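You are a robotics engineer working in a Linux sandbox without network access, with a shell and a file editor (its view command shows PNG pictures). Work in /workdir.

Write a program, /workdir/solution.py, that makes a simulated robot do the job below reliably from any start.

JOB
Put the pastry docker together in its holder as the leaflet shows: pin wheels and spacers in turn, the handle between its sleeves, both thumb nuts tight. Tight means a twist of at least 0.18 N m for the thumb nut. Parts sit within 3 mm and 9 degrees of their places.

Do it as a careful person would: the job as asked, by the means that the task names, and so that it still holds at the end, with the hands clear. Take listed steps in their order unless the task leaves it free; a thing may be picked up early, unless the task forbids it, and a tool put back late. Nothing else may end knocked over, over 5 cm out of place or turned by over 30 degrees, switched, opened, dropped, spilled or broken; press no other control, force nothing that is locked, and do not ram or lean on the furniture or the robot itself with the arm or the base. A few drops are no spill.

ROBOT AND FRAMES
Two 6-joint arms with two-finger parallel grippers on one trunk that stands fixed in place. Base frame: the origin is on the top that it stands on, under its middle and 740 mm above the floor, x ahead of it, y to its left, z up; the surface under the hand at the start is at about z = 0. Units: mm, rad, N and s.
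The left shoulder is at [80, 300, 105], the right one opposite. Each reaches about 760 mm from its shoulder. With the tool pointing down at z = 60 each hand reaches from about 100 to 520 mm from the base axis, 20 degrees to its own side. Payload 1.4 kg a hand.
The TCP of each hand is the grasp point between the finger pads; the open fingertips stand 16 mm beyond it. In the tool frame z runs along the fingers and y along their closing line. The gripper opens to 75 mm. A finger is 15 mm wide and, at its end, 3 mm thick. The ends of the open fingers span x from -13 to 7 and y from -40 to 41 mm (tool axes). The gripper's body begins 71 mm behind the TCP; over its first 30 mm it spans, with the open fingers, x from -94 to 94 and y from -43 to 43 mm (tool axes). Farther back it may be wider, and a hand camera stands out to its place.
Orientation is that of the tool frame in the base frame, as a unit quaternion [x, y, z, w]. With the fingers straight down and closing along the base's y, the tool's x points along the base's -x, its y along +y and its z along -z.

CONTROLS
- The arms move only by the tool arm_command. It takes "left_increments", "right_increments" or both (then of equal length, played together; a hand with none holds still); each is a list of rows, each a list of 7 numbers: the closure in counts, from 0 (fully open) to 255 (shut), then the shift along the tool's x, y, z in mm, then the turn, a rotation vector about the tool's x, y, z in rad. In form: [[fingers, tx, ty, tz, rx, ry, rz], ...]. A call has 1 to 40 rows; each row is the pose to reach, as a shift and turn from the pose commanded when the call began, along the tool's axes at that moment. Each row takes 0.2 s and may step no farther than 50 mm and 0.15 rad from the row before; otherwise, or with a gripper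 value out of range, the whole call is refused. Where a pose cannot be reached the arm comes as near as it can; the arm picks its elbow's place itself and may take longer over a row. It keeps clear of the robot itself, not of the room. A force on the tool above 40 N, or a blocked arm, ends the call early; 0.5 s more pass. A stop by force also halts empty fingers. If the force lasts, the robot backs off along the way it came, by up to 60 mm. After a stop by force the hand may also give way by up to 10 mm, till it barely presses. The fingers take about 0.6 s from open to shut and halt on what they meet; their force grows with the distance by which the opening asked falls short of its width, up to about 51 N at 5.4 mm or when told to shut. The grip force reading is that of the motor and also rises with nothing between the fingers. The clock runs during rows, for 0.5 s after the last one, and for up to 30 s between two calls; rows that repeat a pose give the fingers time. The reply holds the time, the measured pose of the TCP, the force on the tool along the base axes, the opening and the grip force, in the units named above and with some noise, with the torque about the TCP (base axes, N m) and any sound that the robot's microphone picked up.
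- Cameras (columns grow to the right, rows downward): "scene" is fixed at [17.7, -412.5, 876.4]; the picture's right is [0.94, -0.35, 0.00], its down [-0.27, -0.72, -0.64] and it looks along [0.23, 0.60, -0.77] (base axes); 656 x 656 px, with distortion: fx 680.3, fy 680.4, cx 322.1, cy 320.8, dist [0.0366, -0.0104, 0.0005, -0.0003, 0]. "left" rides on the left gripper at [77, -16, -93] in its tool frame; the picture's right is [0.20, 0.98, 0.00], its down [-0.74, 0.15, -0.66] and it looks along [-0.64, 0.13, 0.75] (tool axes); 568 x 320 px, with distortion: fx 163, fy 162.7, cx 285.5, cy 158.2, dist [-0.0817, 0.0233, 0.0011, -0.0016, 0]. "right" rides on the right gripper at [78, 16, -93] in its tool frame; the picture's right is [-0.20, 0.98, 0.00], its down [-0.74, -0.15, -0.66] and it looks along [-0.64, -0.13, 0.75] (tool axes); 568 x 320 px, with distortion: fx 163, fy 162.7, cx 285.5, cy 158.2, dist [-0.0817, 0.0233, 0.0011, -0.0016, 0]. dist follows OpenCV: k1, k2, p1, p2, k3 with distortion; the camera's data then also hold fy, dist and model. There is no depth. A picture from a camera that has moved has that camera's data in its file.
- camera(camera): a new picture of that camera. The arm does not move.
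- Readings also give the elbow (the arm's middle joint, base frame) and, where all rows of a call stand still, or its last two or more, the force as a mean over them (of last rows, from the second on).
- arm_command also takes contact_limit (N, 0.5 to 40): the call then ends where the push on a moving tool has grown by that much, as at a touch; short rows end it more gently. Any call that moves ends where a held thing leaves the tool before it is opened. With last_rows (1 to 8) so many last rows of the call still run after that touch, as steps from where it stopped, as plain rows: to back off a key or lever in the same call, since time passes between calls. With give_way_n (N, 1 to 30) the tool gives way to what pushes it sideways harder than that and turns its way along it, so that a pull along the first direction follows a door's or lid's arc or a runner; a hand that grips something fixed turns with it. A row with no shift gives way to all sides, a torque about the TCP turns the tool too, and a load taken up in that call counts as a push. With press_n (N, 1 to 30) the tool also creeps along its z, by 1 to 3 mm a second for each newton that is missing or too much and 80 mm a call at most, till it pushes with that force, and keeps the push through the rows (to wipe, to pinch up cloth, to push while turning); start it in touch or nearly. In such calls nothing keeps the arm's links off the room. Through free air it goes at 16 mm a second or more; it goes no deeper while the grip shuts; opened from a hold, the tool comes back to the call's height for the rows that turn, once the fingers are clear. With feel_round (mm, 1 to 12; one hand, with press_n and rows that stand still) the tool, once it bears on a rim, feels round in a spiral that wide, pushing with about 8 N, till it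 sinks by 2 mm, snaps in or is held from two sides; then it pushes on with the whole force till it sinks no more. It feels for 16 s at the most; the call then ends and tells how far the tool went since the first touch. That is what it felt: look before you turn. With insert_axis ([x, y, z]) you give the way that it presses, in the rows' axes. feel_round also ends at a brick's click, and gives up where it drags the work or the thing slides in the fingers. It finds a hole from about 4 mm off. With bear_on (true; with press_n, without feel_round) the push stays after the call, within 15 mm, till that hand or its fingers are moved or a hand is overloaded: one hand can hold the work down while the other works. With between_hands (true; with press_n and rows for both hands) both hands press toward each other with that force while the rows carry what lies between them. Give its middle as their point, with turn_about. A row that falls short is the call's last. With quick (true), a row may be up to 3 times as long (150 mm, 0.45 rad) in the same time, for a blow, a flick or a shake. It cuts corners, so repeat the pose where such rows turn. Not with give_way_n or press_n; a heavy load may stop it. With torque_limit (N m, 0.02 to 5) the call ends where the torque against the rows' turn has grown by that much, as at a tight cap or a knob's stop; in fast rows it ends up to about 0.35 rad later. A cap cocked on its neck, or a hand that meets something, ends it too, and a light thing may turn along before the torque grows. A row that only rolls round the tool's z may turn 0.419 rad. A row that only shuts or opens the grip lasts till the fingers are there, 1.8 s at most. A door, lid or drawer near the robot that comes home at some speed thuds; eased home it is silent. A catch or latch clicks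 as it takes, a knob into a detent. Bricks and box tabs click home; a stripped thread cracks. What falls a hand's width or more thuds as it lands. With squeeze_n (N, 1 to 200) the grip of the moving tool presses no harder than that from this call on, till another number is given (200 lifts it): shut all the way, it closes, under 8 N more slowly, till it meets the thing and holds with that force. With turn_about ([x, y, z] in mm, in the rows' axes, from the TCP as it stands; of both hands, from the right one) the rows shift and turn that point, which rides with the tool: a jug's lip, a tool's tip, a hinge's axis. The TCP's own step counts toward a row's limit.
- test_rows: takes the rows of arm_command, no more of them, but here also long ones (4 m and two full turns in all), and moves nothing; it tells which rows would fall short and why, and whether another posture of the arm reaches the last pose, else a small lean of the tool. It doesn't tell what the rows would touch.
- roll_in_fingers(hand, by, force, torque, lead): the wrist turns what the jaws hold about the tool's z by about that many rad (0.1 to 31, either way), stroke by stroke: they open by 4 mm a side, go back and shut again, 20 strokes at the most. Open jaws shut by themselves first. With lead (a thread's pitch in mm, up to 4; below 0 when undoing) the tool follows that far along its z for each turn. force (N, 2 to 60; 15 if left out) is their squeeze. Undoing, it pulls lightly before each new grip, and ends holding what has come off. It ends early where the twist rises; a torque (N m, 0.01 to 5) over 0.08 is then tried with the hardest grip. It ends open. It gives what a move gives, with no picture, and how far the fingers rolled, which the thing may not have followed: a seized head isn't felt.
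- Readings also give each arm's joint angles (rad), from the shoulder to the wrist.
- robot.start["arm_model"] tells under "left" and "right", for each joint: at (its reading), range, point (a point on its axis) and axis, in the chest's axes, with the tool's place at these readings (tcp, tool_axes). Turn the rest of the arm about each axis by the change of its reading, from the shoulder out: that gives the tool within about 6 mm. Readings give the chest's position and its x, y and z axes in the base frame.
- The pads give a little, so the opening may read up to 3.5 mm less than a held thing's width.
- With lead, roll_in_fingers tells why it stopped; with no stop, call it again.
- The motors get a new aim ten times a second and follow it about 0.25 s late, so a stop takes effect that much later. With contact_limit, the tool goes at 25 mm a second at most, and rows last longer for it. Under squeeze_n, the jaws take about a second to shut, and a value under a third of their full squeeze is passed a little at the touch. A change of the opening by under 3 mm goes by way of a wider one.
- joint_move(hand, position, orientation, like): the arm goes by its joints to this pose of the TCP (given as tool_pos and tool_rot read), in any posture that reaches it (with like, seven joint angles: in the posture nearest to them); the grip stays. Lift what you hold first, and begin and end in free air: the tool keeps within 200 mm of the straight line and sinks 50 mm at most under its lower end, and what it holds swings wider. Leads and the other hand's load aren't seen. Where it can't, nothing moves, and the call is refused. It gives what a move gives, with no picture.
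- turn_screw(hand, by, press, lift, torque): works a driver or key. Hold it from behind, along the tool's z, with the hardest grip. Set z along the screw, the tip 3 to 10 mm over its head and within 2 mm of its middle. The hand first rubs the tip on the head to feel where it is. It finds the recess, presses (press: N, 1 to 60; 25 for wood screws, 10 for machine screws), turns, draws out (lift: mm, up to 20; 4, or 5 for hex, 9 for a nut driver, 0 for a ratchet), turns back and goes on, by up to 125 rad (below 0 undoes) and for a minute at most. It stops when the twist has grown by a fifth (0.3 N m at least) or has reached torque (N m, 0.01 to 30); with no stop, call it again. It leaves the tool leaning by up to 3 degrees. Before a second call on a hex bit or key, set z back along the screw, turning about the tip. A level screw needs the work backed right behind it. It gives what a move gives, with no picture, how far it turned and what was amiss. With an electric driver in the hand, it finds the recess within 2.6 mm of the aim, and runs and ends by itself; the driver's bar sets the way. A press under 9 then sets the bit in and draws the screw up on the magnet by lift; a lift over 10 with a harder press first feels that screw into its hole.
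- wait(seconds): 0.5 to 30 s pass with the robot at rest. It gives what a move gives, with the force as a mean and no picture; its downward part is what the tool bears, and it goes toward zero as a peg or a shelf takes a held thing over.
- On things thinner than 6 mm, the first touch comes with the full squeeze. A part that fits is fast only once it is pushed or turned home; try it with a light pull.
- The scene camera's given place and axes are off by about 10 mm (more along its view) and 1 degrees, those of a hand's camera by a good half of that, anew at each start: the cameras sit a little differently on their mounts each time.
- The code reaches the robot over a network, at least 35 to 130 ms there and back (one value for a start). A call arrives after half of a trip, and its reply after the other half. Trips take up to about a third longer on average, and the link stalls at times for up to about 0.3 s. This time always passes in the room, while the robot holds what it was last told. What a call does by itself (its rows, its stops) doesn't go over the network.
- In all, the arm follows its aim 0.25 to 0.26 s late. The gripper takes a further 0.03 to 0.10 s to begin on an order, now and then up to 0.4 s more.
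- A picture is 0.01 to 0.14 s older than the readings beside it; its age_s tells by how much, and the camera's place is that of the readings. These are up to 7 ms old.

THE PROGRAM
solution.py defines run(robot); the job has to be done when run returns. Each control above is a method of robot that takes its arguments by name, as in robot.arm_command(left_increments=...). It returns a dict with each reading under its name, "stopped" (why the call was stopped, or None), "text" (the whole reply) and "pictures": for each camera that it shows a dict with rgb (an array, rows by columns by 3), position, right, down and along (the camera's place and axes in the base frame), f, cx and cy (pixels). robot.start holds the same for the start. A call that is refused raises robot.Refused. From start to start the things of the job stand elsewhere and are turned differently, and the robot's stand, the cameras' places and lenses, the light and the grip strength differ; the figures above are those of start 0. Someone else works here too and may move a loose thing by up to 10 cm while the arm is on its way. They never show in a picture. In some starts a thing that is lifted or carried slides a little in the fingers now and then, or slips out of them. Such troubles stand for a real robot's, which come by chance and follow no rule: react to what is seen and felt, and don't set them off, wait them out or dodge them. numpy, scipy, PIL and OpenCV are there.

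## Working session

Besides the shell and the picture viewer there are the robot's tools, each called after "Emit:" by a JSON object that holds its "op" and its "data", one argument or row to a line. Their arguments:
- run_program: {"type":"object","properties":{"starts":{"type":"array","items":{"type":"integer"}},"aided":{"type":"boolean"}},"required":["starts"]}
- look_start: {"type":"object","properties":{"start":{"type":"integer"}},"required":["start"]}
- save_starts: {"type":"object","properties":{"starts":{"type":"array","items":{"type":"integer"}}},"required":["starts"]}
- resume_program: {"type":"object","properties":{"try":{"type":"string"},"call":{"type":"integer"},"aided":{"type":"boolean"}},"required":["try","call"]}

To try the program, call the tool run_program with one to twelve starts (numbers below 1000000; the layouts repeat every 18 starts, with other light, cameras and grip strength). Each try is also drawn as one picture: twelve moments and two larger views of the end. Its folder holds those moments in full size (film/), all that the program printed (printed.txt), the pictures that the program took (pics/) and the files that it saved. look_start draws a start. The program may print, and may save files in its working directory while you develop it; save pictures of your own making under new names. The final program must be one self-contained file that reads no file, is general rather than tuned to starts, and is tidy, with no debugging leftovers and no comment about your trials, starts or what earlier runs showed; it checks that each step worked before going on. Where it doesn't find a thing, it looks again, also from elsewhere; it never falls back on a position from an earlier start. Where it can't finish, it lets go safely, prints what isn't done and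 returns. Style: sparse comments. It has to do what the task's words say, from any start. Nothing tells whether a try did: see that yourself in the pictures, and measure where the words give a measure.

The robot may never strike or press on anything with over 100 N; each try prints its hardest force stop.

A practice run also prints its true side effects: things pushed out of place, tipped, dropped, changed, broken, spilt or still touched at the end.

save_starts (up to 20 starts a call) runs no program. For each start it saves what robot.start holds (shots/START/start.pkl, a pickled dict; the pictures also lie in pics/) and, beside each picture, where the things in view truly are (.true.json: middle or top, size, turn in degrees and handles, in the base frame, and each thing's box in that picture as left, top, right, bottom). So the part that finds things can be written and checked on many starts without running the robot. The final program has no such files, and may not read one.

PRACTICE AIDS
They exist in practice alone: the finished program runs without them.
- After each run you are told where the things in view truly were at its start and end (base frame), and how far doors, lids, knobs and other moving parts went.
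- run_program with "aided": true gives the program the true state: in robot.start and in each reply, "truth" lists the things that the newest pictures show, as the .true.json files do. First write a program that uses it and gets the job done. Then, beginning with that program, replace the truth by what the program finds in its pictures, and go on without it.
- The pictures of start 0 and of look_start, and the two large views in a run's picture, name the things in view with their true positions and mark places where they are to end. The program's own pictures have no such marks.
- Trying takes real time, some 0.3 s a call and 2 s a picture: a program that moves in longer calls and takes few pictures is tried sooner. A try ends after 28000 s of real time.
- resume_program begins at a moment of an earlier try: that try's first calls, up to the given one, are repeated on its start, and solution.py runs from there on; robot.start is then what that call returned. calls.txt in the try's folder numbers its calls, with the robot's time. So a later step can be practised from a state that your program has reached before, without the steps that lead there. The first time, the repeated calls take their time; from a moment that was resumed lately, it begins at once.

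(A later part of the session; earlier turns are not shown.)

```bash
cd /workdir; cat src/i_*.py
```

```text
# The job

HEIGHTS = {"wheel": 14, "spacer": 12, "sleeve": 48, "handle": 24}
STEPS = ([("frame", 0)] + [("wheel", AXLE), ("spacer", AXLE)] * 4 + [("wheel", AXLE)]
         + [("sleeve", BAR), ("handle", BAR), ("sleeve", BAR), ("plate", 0), ("nut", AXLE), ("nut", BAR)])
TAPS = [(0, 0), (0, 0), (1, 0), (-1, 0), (0.5, 0.87), (-0.5, -0.87), (-0.5, 0.87), (0.5, -0.87),
        (2, 0), (-2, 0)]
TIGHT = 0.36


class Job:
    def __init__(self, robot):
        self.table = Table(robot)
        self.arms = self.table.arms
        self.done = 0
        self.places = []
        self.frame = None
        self.lost = None
        self.giver = None

    def lay_out(self):
        """Works out every part's seat; the frame stands in for itself until it is seated."""
        holders = [thing for thing in self.table.things if thing.kind == "holder"]
        if not holders:
            raise Setback("the holder was not found")
        seat = Place("frame", holders[0], shift(z=HOLDER_TOP), 15)
        self.frame = Thing("frame", seat.pose, np.diag([0.8, 0.8, 0.3, 0.012, 0.005, 0.02]))
        self.places, stacks = [seat], {AXLE: 5, BAR: 5}
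        for kind, rod in STEPS[1:]:
            height = {"plate": SHOULDER, "nut": SHOULDER + 5}.get(kind) or stacks[rod]
            release = max(SHOULDER - height - 3, 0) if kind in ("wheel", "spacer", "sleeve") else 0
            self.places.append(Place(kind, self.frame, shift(rod, 0, height), STUD_TOP - height, release))
            if kind in HEIGHTS:
                stacks[rod] += HEIGHTS[kind]

    def loose(self, kind):
        return [thing for thing in self.table.things
                if thing.kind == kind and thing.landmark and thing is not self.frame]

    def plan(self, parts, place, later=()):
        """The next move toward the place: score, part, arm, pick pose and where the part goes."""
        def obstacles(part):
            def blocks(arm, ahead=True):
                gone = [thing for thing in self.table.things if ahead and thing.kind in gone_by_then]
                extra = [each for thing in later if ahead for each in thing.blocks]
                return self.table.obstacles(arm, [part] + gone) + extra
            return blocks

        gone_by_then = {thing.kind for thing in later} - {place.kind, "sleeve"}
        options = []
        for part in parts:
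            score, arm, tool = best_transfer(self.arms, part.kind, part.pose, place, obstacles(part))
            options.append((score + 2 * (arm is self.table.active), part, arm, tool, place))
        for part in parts:
            if max(option[0] for option in options) == -np.inf:
                detour = best_handover if part.kind == "frame" else best_relay
                score, arm, tool, stop = detour(self.arms, part, place, obstacles(part))
                options.append((score, part, arm, tool, stop))
        best = max(options, key=lambda option: option[0])
        if best[0] == -np.inf:
            raise Setback(f"no way was found to take the {place.kind}")
        return best[1:]

    def make_room(self):
        """Moves the parts that would be out of reach once the docker has grown."""
        for part in [thing for kind in WIDTHS for thing in self.loose(kind) if kind != "frame"]:
            last = max(i for i, place in enumerate(self.places) if place.kind == part.kind)
            later = [Thing(place.kind, place.pose, None) for place in self.places[:last]]
            try:
                _, arm, tool, stop = self.plan([part], self.places[last], later)
                if stop.base is None:
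                    self.pick(arm, part, tool)
                    self.set_down(arm, stop)
            except Setback:
                self.recover()
                self.empty_hands()

    def pick(self, arm, part, tool):
        table, opening = self.table, OPENINGS[part.kind]
        table.go(arm, arm.solve(shift(z=HOVER) @ tool), opening)
        before, view = part.pose, table.look(arm)
        if not table.refind(part, view) and self.giver is None:
            table.things.remove(part)
            self.lost = part, [view]
            raise Setback(f"the {part.kind} is gone from its place")
        tool = (shift(*(part.pose - before)[:3, 3]) if part.upright else part.pose @ inv(before)) @ tool
        if rate(arm, tool[None], [30, 1.5], table.obstacles(arm, [part]), opening)[0] == -np.inf:
            raise Setback(f"there is no room at the {part.kind}")
        above = shift(z=16 if part.kind == "frame" else part.corners[:, Z].max() + 10 - tool[Z, 3] + 8) @ tool
        try:
            arm.slide(above)
            arm.settle(above, 1.2, 2)
            arm.slide(tool)
            arm.settle(tool, 0.7)
            arm.set_fingers(0, squeeze_n=200)
            if not -4.5 < arm.opening - WIDTHS[part.kind] < 3:
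                raise Setback(f"the {part.kind} was missed")
        except Setback:
            arm.set_fingers(opening)
            raise
        arm.load = copy.copy(part)
        arm.load.pose = inv(arm.tool()) @ part.pose
        try:
            if self.giver is not None:
                self.hand_over(arm)
        finally:
            table.things.remove(part)
        arm.slide(shift(z=HOVER * (tool[Z, 3] < 100)) @ tool, 22)

    def hold_out(self, arm, stop):
        """Keeps the load in the air for the other hand to take."""
        self.table.go(arm, arm.solve(stop.pose @ inv(arm.load.pose)))
        self.table.look(arm)
        self.table.things.append(copy.copy(arm.load))
        self.table.note(self.table.things[-1], arm.tool() @ arm.load.pose)
        arm.rest, self.giver, self.table.active = arm.posture, arm, None

    def hand_over(self, taker):
        giver, self.giver, giver.load = self.giver, None, None
        giver.set_fingers(OPENINGS[taker.load.kind])
        giver.slide(giver.tool() @ shift(z=-45))
        taker.rest, self.table.active = taker.posture, giver
        try:
            self.table.park(giver)
        finally:
            self.table.active = taker

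    def seat_pose(self, arm, place):
        """The tool pose that seats the load as it is held, and the stroke that is free there."""
        hold = inv(arm.load.pose)
        if place.kind in ROUND:
            if hold[Z, Z] > 0:
                centre = shift(*arm.load.shape.centre)
                hold = centre @ spin(X, np.pi) @ inv(centre) @ hold
            hold = spin(Z, np.arctan2(hold[X, Y], hold[Y, Y])) @ hold
        scores, tools, strokes = rate_places(arm, place, hold[None], self.table.obstacles(arm))
        turn = norm(untwist(inv(arm.tool()) @ tools[0])[:, 3:], axis=1)
        best = np.argmax(scores[0] + 4 * (turn < 0.13))
        if scores[0, best] == -np.inf:
            raise Setback(f"the {place.kind} is held awkwardly")
        return tools[0, best], strokes[0, best] * AZIMUTH

    def line_up(self, arm, place):
        """Brings the load over the place and measures both; gives what seat_pose gives."""
        looked = False
        for _ in range(5):
            goal, stroke = self.seat_pose(arm, place)
            hover = shift(z=place.heights[0]) @ goal
            miss = untwist(inv(arm.tool()) @ hover)
            if norm(miss[:3]) > 12 or norm(miss[3:]) > 0.2:
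                self.table.go(arm, arm.solve(hover))
            elif looked:
                return goal, stroke
            self.table.look(arm)
            looked = True
            if arm.opening < WIDTHS[place.kind] - 6:
                raise Setback(f"the {place.kind} slipped out")
        raise Setback(f"the {place.kind} could not be lined up")

    def release(self, arm, place, retreat):
        """Lets go; gives the part, at the place."""
        part, arm.load = arm.load, None
        arm.set_fingers(min(WIDTHS[part.kind] + 16, 75))
        self.lost = part, []
        part.pose = place.pose
        arm.slide(retreat, 22)
        return part

    def set_down(self, arm, stop):
        goal, _ = self.line_up(arm, stop)
        arm.slide(shift(z=5) @ goal)
        arm.press(2, 3)
        part = self.release(arm, stop, shift(z=HOVER) @ goal)
        self.table.note(part, stop.pose)
        self.table.things.append(part)
        self.lost = None

    def insert(self, arm, place):
        """Feels the load onto its rod, or the frame into its holes; gives what seat_pose gives."""
        pitch = 3 if place.kind in HEIGHTS or place.kind == "frame" else 1.6
        for tap in TAPS:
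            goal, stroke = self.line_up(arm, place)
            sight = spin(Z, heading(goal))[:3, :2] @ tap * pitch
            above = shift(*sight[:2], place.entry + 3) @ goal
            arm.slide(above)
            arm.settle(above, 0.4)
            arm.press(6 if place.kind == "frame" else 3, 6)
            if place.screwed:
                axis = shift(*apply(arm.tool(), arm.load.middle))
                arm.swing(axis, arm.tool(), -stroke, press_n=2, insert_axis=arm.down)
            if place.entry - (arm.tool() - goal)[Z, 3] > (5 if place.kind == "frame" else 3.3):
                return shift(*sight[:2]) @ goal, stroke
            arm.slide(shift(z=14) @ arm.tool())
        raise Setback(f"the {place.kind} would not go on")

    def push_home(self, arm, goal, height):
        """Presses, and wriggles if need be, till the tool is down to this height over goal."""
        for wriggle in (0, 0, 1.2, 2):
            if (arm.tool() - goal)[Z, 3] < height:
                return True
            angles = np.arange(8) * np.pi / 3.5
            rows = np.column_stack([np.sin(angles), np.sin(2 * angles), np.zeros((8, 4))]) * wriggle
            rows[:, :3] = rows[:, :3] @ arm.tool()[:3, :3]
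            arm.command(rows[:8 if wriggle else 4], press_n=5, insert_axis=arm.down)
        return (arm.tool() - goal)[Z, 3] < height

    def lower(self, arm, place, goal):
        """Takes a ring down its rod as far as the hand has room."""
        heights = np.arange((arm.tool() - goal)[Z, 3], 1.5, -3)
        postures = arm.solve(shift(z=heights) @ goal)
        free = np.logical_and.accumulate(arm.gap(postures, self.table.obstacles(arm), arm.opening + 14) > 4)
        if free.sum() > 1:
            arm.slide(shift(z=heights[free][-1]) @ goal, 10)

    def screw(self, arm, place, goal, stroke):
        """Runs the nut down in strokes, then tightens it in small steps by the wrist's torque."""
        axis = shift(*apply(goal, arm.load.middle))
        turned, drag = 0, []
        while turned < 20 * np.pi:
            home = shift(z=max(place.entry - 5.5 - turned / (2 * np.pi), 0)) @ goal
            arm.set_fingers(37)
            arm.swing(axis, shift(z=1) @ home, 0, 22 * DEG, quick=True)
            arm.settle(home, 1, 2)
            arm.set_fingers(0, squeeze_n=25)
            if abs(arm.opening - WIDTHS["nut"]) > 4:
                raise Setback("the nut is not on its stud")
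            if not arm.swing(axis, home, -stroke, torque_limit=0.25):
                drag.append(arm.reading("wrist_torque")[Z])
            elif self.tighten(arm, axis, home, stroke, np.median(drag or [0.1]) + TIGHT):
                return
            turned -= untwist(arm.tool() @ inv(home))[5]
        raise Setback("the nut did not get tight")

    @staticmethod
    def tighten(arm, axis, home, stroke, torque):
        arm.set_fingers(0, squeeze_n=200)
        readings = [0]
        for angle in np.arange(untwist(arm.tool() @ inv(home))[5], -stroke, -3 * DEG):
            arm.swing(axis, home, angle - 3 * DEG)
            readings.append(arm.reading("wrist_torque")[Z])
            if min(readings[-2:]) > torque:
                return True
        return False

    def fit_part(self, arm, place):
        goal, stroke = self.insert(arm, place)
        retreat = shift(z=place.heights[0] + 4) @ goal
        if place.kind == "nut":
            self.screw(arm, place, goal, stroke)
            retreat = shift(z=place.heights[0]) @ arm.tool()
        elif place.kind in HEIGHTS:
            if self.push_home(arm, goal, place.entry - 20):
                self.lower(arm, place, goal)
        elif not self.push_home(arm, goal, 1.5):
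            raise Setback(f"the {place.kind} does not go home")
        if place.kind == "frame":
            retreat = goal @ shift(z=-45)
        self.confirm(arm, place, self.release(arm, place, retreat))

    def confirm(self, arm, place, part):
        if place.kind == "frame":
            part = self.frame
        part.landmark = part is self.frame
        view = self.table.look(arm)
        part.support = examine(part.kind, place.pose, [view], self.table.things, 1).support
        self.table.things.append(part)
        self.lost = None

    def recover(self):
        """Gets the hand up and clear after a setback, and finds what has been lost."""
        arm = self.table.active
        if arm is None:
            return
        if arm.load is not None and arm.opening < WIDTHS[arm.load.kind] - 6:
            arm.load.pose = arm.tool() @ arm.load.pose
            self.lost, arm.load = (arm.load, []), None
        for rise in (25, 25):
            up = shift(z=rise) @ arm.tool()
            if arm.tool()[Z, 3] < 185 and arm.chain.margin(arm.solve(up)) > 0:
                arm.slide(up)
        if self.lost is not None:
            (part, views), self.lost = self.lost, None
            self.table.search(part.kind, part.middle, views)

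    def empty_hands(self):
        for arm in self.arms:
            if arm.load is not None:
                hold = inv(arm.load.pose)[None]
                blocks = self.table.obstacles(arm)
                for pose in free_spots(arm.load.kind, arm.tool()[:3, 3], blocks):
                    stop = Place(arm.load.kind, None, pose, 0)
                    if rate_places(arm, stop, hold, blocks)[0].max() > 5:
                        self.set_down(arm, stop)
                        break

    def mount(self, place):
        trouble, held_setbacks = None, 0
        for _ in range(12):
            try:
                if trouble is not None:
                    self.recover()
                    trouble = None
                arm = self.table.active
                if arm is not None and arm.load is not None:
                    held_setbacks += 1
                    if held_setbacks % 2 == 0:
                        self.empty_hands()
                        continue
                    stop = place
                else:
                    if not self.loose(place.kind):
                        self.table.search(place.kind, place.pose[:3, 3])
                    part, arm, tool, stop = self.plan(self.loose(place.kind), place)
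                    self.pick(arm, part, tool)
                if stop is place:
                    return self.fit_part(arm, place)
                if place.kind == "frame":
                    self.hold_out(arm, stop)
                else:
                    self.set_down(arm, stop)
            except Setback as setback:
                trouble = setback
        raise trouble or Setback(f"the {place.kind} did not get to its place")

    def prepare(self):
        self.table.survey()
        self.table.park(self.table.active)
        self.lay_out()
        self.make_room()

    def work(self):
        self.prepare()
        for place in self.places:
            self.mount(place)
            self.done += 1

    def withdraw(self):
        self.empty_hands()
        if self.table.active is not None:
            self.table.park(self.table.active)


def run(robot):
    job = Job(robot)
    try:
        job.work()
    except Setback as setback:
        print(f"Stopped: {setback}.")
        print("Not fitted:", ", ".join(kind for kind, _ in STEPS[job.done:]))
    try:
        job.withdraw()
    except Setback as setback:
        print(f"The hand could not be put aside: {setback}.")
```

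```bash
cd /workdir; cat src/g_*.py src/h_*.py
```

```text
# The work place

INNER_STANCES = [(0, 210, 330, 15, 0, 70), (-5, 300, 340, 25, 0, 45), (0, 210, 330, 15, 0, 0),
                 (-10, 230, 360, 25, -30, 80), (-15, 310, 330, 20, -20, 95),
                 (-45, 260, 350, 20, -25, 90), (-50, 330, 350, 30, 0, 40), (-70, 220, 330, 15, 0, 0),
                 (-35, 190, 300, 5, 0, 0), (-68, 300, 350, 20, 25, -90),
                 (-45, 330, 330, 20, 20, -95), (-25, 300, 330, 15, 25, -90),
                 (-20, 230, 360, 25, 30, -80)]
OUTER_STANCES = [(20, 230, 360, 25, -30, 80), (25, 300, 330, 15, -20, 90), (35, 200, 300, 5, 0, 0),
                 (55, 300, 330, 15, -25, 90), (70, 220, 330, 15, 0, 0), (85, 250, 350, 20, -25, 90)]


class Table(Scene):
    """Knows what stands where, and moves the arms among it to look."""

    def __init__(self, robot):
        self.link = Link(robot)
        super().__init__([Arm(self.link, side) for side in ("left", "right")])
        self.fixed = [block(930, 0, 900, 0, 1000, 3000, 0, 0.25)]
        self.footings = [block(*arm.chain.base[:2], 20, 0, 72, 200) for arm in self.arms]
        self.floor = 85
        self.sides = [-420, 420]
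        self.active = None

    def obstacles(self, arm, without=()):
        blocks = [block(0, 0, 900, 30), block(0, 0, 70, 60), block(1190, 0, 900, 0, 1000, 3000)]
        for other in self.arms if arm is not None else []:
            blocks += other.blocks(other.rest) if other is not arm else []
        blocks += [block(0, side + np.sign(side) * 500, 900, 0, 3000, 1000) for side in self.sides]
        things = [each for thing in self.things if thing not in without for each in thing.blocks]
        return blocks + self.footings + self.fixed + things

    def go(self, arm, posture, opening=None):
        if self.active not in (None, arm):
            self.park(self.active)
        self.active = arm
        arm.travel(posture, self.obstacles(arm) + [block(0, 0, self.floor, 0, 3000, 3000)], opening)

    def stances(self, arm, rows, room=12):
        """Those of the stances, mirrored to the arm's side, that are free."""
        mirror = [arm.outward, 1, 1, 1, arm.outward, arm.outward]
        postures = np.array([arm.chain.stance(*np.multiply(row, mirror)) for row in rows])
        return list(postures[arm.gap(postures, self.obstacles(arm), 75) > room])

    def park(self, arm):
        free = self.stances(arm, [(swing, 170, 340, 10, 0, 0) for swing in range(60, -21, -20)])
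        if not free:
            raise Setback("no room to put the arm aside")
        self.go(arm, free[0])
        arm.rest, self.active = free[0], None

    def picture(self, arm):
        self.link.call("wait", seconds=0.6)
        return View(arm, self.link.call("camera", camera=arm.side)["pictures"][arm.side])

    def sweep(self, arm, postures):
        views = []
        for posture in postures:
            try:
                self.go(arm, posture, (75, 30)[len(views) % 2])
                views.append(self.picture(arm))
            except Setback:
                continue
        return views

    def missing(self):
        return [kind for kind, count in COUNTS.items()
                if sum(thing.kind == kind for thing in self.things) < count]

    def widen(self):
        """The arms may go a little beyond the outermost part: the walls are farther."""
        spots = np.array([thing.corners[:, Y].mean() for thing in self.things] + [0])
        self.sides = [min(self.sides[0], spots.min() - 200), max(self.sides[1], spots.max() + 125)]

    def take_stock(self, kinds):
        top = TopMap(self.views)
        leaflets = top.leaflets()
        top.complete(self.things, kinds, leaflets + self.footings)
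        self.register(self.views, (2.5, 2, 1.5, 1))
        self.fixed = leaflets + top.clutter(self.things, leaflets + self.footings)
        self.widen()

    def survey(self):
        """Calibrates both arms and finds the parts, from pictures taken all over the table."""
        self.park(self.arms[0])
        for arm in self.arms[::-1]:
            views = self.sweep(arm, self.stances(arm, INNER_STANCES))
            if len(views) < 8:
                raise Setback("the table could not be looked over")
            self.views += views
            self.tips += [(views[first], fingertips(views[first::2])) for first in (0, 1)]
        self.bootstrap()
        self.take_stock([kind for kind in COUNTS if kind not in ("frame", "plate")])
        self.things = []
        self.take_stock(COUNTS)
        visited = []
        for arm in self.arms * 3:
            outermost = max([thing.middle[Y] * arm.outward for thing in self.things], default=0)
            fresh = [posture for posture in self.stances(arm, OUTER_STANCES)
                     if not any(np.allclose(posture, other) for other in visited)]
            if fresh and (self.missing() or outermost > 480):
                visited += fresh
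                self.views += self.sweep(arm, fresh)
                self.register(self.views, (3, 1.5))
                self.take_stock(self.missing())
        self.views, self.calibrated, self.floor = [], True, 0
        for thing in list(self.things):
            self.note(thing, thing.pose)
            if thing.kind in ("frame", "plate"):
                kind, seat = ("board", ON_BOARD) if thing.kind == "frame" else ("rack", shift(z=13))
                pose = thing.pose @ inv(seat)
                self.things.append(Thing(kind, pose, flat_play(pose, 1.5, 0.02)))

    @staticmethod
    def note(thing, pose):
        thing.hold_at(pose, flat_play(pose, 0.6, 0.01))

    def look(self, arm):
        """A picture that fixes where the hand truly is, and how it holds its load."""
        view = self.picture(arm)
        if arm.load is not None:
            self.measure_load(view, arm.load)
            view.cover_hand(arm.load.bodies)
        self.register([view], (4, 2.5, 1.5, 1))
        arm.local = view.pose @ inv(arm.camera(view.posture)[0])
        return view

    @staticmethod
    def measure_load(view, load):
        close = copy.copy(view)
        close.pose, close.clear = view.arm.mount, view.without([])
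        hand = Thing(None, shift(), None)
        hand.shape = Shape()
        for body in hand_bodies(view.opening):
            hand.shape.solid(body)
        pads, own = adjoint(inv(load.pose) @ shift(z=9)), np.eye(6)[:, 5:]
        spins = {"wheel": 0.15, "nut": 0.03, "spacer": 1e-3, "sleeve": 1e-3}
        best = None
        for slide, pivot in ((1.5, 0.04), (5, 0.2)):
            play = np.hstack([pads * [slide, 0.4, slide, 0.015, pivot, 0.015], own * spins.get(load.kind, 0)])
            trial = Thing(load.kind, load.pose, play)
            trial.search([close], [hand], 1200)
            trial.support = trial.fit([close], [hand])
            if best is None or trial.support > best.support + 0.06:
                best = trial
        load.pose, load.support = best.pose, best.support

    def refind(self, thing, view):
        """Fits a thing anew near its known place; tells whether it is still there."""
        others = [other for other in self.things if other is not thing]
        found = max((examine(thing.kind, thing.pose, [view], others, spread) for spread in (2, 6)),
                    key=lambda each: each.support)
        thing.support = found.support
        if found.support > 0.4:
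            self.note(thing, found.pose)
        return found.support > 0.4

    def search(self, kind, near, views=()):
        """Looks for a thing that is gone from its place, first around near, then everywhere."""
        views, count = list(views), len(self.things)
        tall = [thing for thing in self.things if thing.middle[Z] > 30]
        stops = [(arm, posture) for arm in self.arms
                 for posture in self.stances(arm, INNER_STANCES + OUTER_STANCES)]

        def distance(stop):
            camera = stop[0].camera(stop[1])[0]
            spot = camera[:3, 3] - camera[:3, Z] * camera[Z, 3] / min(camera[Z, Z], -0.7) / 2
            return norm((spot - near)[:2]) + 120 * (stop[0] is not self.active)

        while stops:
            for _ in range(min(len(stops), 2 if len(views) < 4 else 4)):
                arm, posture = stops.pop(np.argmin([distance(stop) for stop in stops]))
                self.go(arm, posture, 75)
                views.append(self.look(arm))
            TopMap(views[-12:], tall).complete(self.things, [kind], self.fixed + self.footings, True)
            for thing in self.things[count:]:
                self.note(thing, thing.pose)
            if len(self.things) > count:
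                return self.widen()
        raise Setback(f"no {kind} was found")


# Planning

def grip(point, tilt, pad, turn=np.eye(4)):
    """The tool's pose in a part's frame, with the pad's point (x, z) at this point of the part."""
    return shift(*point) @ turn @ spin(Y, -tilt * DEG) @ DOWN @ shift(-pad[0], 0, -pad[1])


TILTS = {24: 0, 32: 0.5, 16: 0.5, 40: 3, 6: 3, -12: 5, -28: 7, 52: 7}
SIDEWAYS = spin(X, np.pi / 2) @ spin(Z, -np.pi / 2)
GRIPS = {
    "wheel": [(cost, grip((0, 0, 7.5), tilt, (0, 10.5))) for tilt, cost in TILTS.items()],
    "spacer": [(cost, grip((0, 0, 7), tilt, (1, 11.5))) for tilt, cost in TILTS.items()],
    "nut": [(cost, grip((0, 0, 9), tilt, (2, 11.5))) for tilt, cost in TILTS.items()],
    "sleeve": [(cost + extra, grip((0, 0, height), tilt, (-2, 6)))
               for tilt, cost in TILTS.items() for height, extra in ((28, 0), (18, 1.5))],
    "handle": [(abs(lean) / 6 + abs(tilt - 20) / 15 + (along > 50) * 3,
                grip((along, 0, 12.2), tilt, (1, 8.5 + abs(lean) / 7), spin(X, lean * DEG) @ spin(Z, turn)))
               for lean in (0, -10, 10, -18, 18, -25, 25) for turn in (0, np.pi)
               for tilt in (-15, 5, 20, 35) for along in (48, 74)],
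    "plate": [(cost + extra + abs(lean) / 2, grip((0, 0, 2.5), tilt, pad, spin(X, lean * DEG)))
              for tilt, cost in TILTS.items() for lean in (0, -12, 12, -18, 18)
              for pad, extra in (((0, 9.5), 0), ((1, 11.5), 2), ((3, 13.8), 6))[:3 - bool(lean)]],
    "frame": [(abs(tilt - 40) / 5 + pad[1] / 3, grip((BAR, 0, 45), tilt, pad, SIDEWAYS))
              for tilt in (12, 26, 33, 40, 47) for pad in ((-2, 6), (1, 10))]
             + [(0, grip((AXLE, 0, 114), tilt, (-2, 6), spin(Z, turn * DEG)))
                for tilt in (12, 28) for turn in range(-90, 91, 30)]}
WIDTHS = {"wheel": 52, "spacer": 21.5, "sleeve": 22, "nut": 25, "handle": 22.5, "plate": 29.5,
          "frame": 10}
OPENINGS = {"wheel": 75, "spacer": 42, "sleeve": 44, "nut": 45, "handle": 38, "plate": 41, "frame": 32}
AZIMUTH = 15 * DEG
HOVER = 65


def turns(kind):
    """The turns about its own axis that leave a part as it was."""
    step = AZIMUTH if kind in ROUND else np.pi if kind == "plate" else 2 * np.pi
    return spin(Z, np.arange(0, 6.28, step))


class Place:
    """Where a part is to go: an offset from another thing, and the way down to there."""

    def __init__(self, kind, base, offset, entry, release=0.0):
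        self.kind, self.base, self.offset, self.entry = kind, base, offset, entry
        self.heights = [entry + (9 if entry > 0 else HOVER), entry, release]
        self.screwed = kind == "nut" and entry > 0

    @property
    def pose(self):
        return self.offset if self.base is None else self.base.pose @ self.offset


def rate(arm, tools, heights, blocks, opening):
    """How good each tool pose is to come down to, and minus infinity where it cannot be done."""
    postures = arm.solve(shift(z=np.reshape(heights, (-1,) + (1,) * (tools.ndim - 2)) + 3) @ tools)
    hand = hand_balls(opening, arm.drawn_mount[:3, 3])
    lowest = (apply(tools, hand[:, :3])[..., Z] - hand[:, 3]).min(-1) + min(heights)
    margin = arm.chain.margin(postures).min(0)
    postures[:, (lowest < -0.5) | (margin < 0.04)] = np.nan
    gaps = arm.gap(postures, blocks, opening).min(0)
    strain = np.abs(postures[0, ..., 4:]).sum(-1) + 3 * np.maximum(-0.7 - postures[-1, ..., 2], 0)
    return np.where(gaps > 2.5, np.minimum(gaps, 14) + 20 * np.minimum(margin, 0.25) - 2 * strain, -np.inf)


def rate_picks(arm, kind, pose, grips, blocks):
    ways = turns(kind)
    if kind in ROUND and pose[Z, Z] < 0.8:
        centre = shift(*SHAPES[kind].centre)
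        ways = np.concatenate([ways, centre @ spin(X, np.pi) @ inv(centre) @ ways])
    tools = pose @ ways @ grips[:, None]
    return rate(arm, tools, [HOVER, 30, 0], blocks, OPENINGS[kind]), tools


def rate_places(arm, place, grips, blocks):
    """Like rate_picks; also for how many steps of azimuth the hand can then turn clockwise."""
    tools = place.pose @ turns(place.kind) @ grips[:, None]
    scores = rate(arm, tools, place.heights, blocks, WIDTHS[place.kind] + 14)
    strokes = np.zeros(scores.shape, int)
    if place.screwed:
        ahead = np.array([np.roll(scores, step, 1) for step in range(8)])
        worst = np.minimum.accumulate(ahead)[3:] + 3 * np.arange(5)[:, None, None]
        scores, strokes = worst.max(0), worst.argmax(0) + 3
    return scores, tools, strokes


def best_transfer(arms, kind, pose, place, obstacles):
    """The best way to bring a part straight to the place: its score, the arm and the pick pose."""
    costs, grips = map(np.array, zip(*GRIPS[kind]))
    best = -np.inf, None, None
    for arm in arms:
        blocks = obstacles(arm)
        scores, tools = rate_picks(arm, kind, pose, grips, blocks)
        usable = np.isfinite(scores.max(1))
        if usable.any():
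            ends = rate_places(arm, place, grips[usable], blocks)[0].max(1)
            scores = scores[usable] + (ends - costs[usable])[:, None]
            if scores.max() > best[0]:
                best = scores.max(), arm, tools[usable][np.unravel_index(scores.argmax(), scores.shape)]
    return best


def free_spots(kind, near, blocks):
    """Resting poses for a part on open table, the handiest first."""
    spots = grid(range(170, 440, 45), range(-405, 590, 45)).T
    spots = spots[np.argsort(norm((spots - [280, near[Y]]) * [1.5, 1], axis=1))]
    rest = RESTS[kind][-1 if kind == "plate" else 0]
    yaws = [0] if kind in ROUND else np.arange(0, 6.28 / (1 + (kind == "plate")), np.pi / 4)
    for spot, yaw in itertools.product(spots, yaws):
        pose = shift(*spot) @ spin(Z, yaw) @ rest
        if clearance(Thing(kind, pose, None).balls[:, :3], 0, blocks) > 35:
            yield pose


def best_relay(arms, part, place, obstacles):
    """A free spot on the way to the place, with the arm and pick pose that get the part there."""
    costs, grips = map(np.array, zip(*GRIPS[part.kind]))
    able = [arm for arm in arms
            if np.isfinite(rate_picks(arm, part.kind, part.pose, grips, obstacles(arm, False))[0].max())]
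    near = (part.middle + place.pose[:3, 3]) / 2
    spots = free_spots(part.kind, near, obstacles(None)) if able else []
    best = -np.inf, None, None, None
    for tried, pose in enumerate(itertools.islice(spots, 80)):
        stop = Place(part.kind, None, pose, 0)
        there, arm, tool = best_transfer(able, part.kind, part.pose, stop, lambda arm: obstacles(arm, False))
        if arm is not None:
            score = there + best_transfer(arms, part.kind, pose, place, obstacles)[0]
            best = max(best, (score, arm, tool, stop), key=lambda option: option[0])
        if best[0] > 50 - 2 * tried:
            break
    return best


def best_handover(arms, part, place, obstacles):
    """Like best_relay, with a pose in the air at which the other arm can take the part."""
    grips = np.array([tool for _, tool in GRIPS[part.kind]])
    best = -np.inf, None, None, None
    for giver, taker in (arms, arms[::-1]):
        blocks, others = obstacles(giver), obstacles(taker)
        picks, tools = rate_picks(giver, part.kind, part.pose, grips, blocks)
        usable = np.flatnonzero(np.isfinite(picks[:, 0]))
        for z, x, y, yaw in grid((55, 85), (260, 320), (40, -30), np.arange(-5, 6) / 2).T:
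            pose = shift(x, y * taker.outward, z) @ spin(Z, yaw - np.pi / 2)
            if not len(usable) or clearance(Thing(part.kind, pose, None).corners, 0, blocks) < 15:
                continue
            there = rate(giver, pose @ grips[usable], [20, 0], blocks, 30) + picks[usable, 0]
            for score, way in zip(there, usable):
                if score + 38 > best[0]:
                    crowded = others + giver.blocks(giver.solve(pose @ grips[way]))
                    score += best_transfer([taker], part.kind, pose, place, lambda _: crowded)[0]
                    if score > best[0] + 1:
                        best = score, giver, tools[way, 0], Place(part.kind, None, pose, 0)
    return best
```

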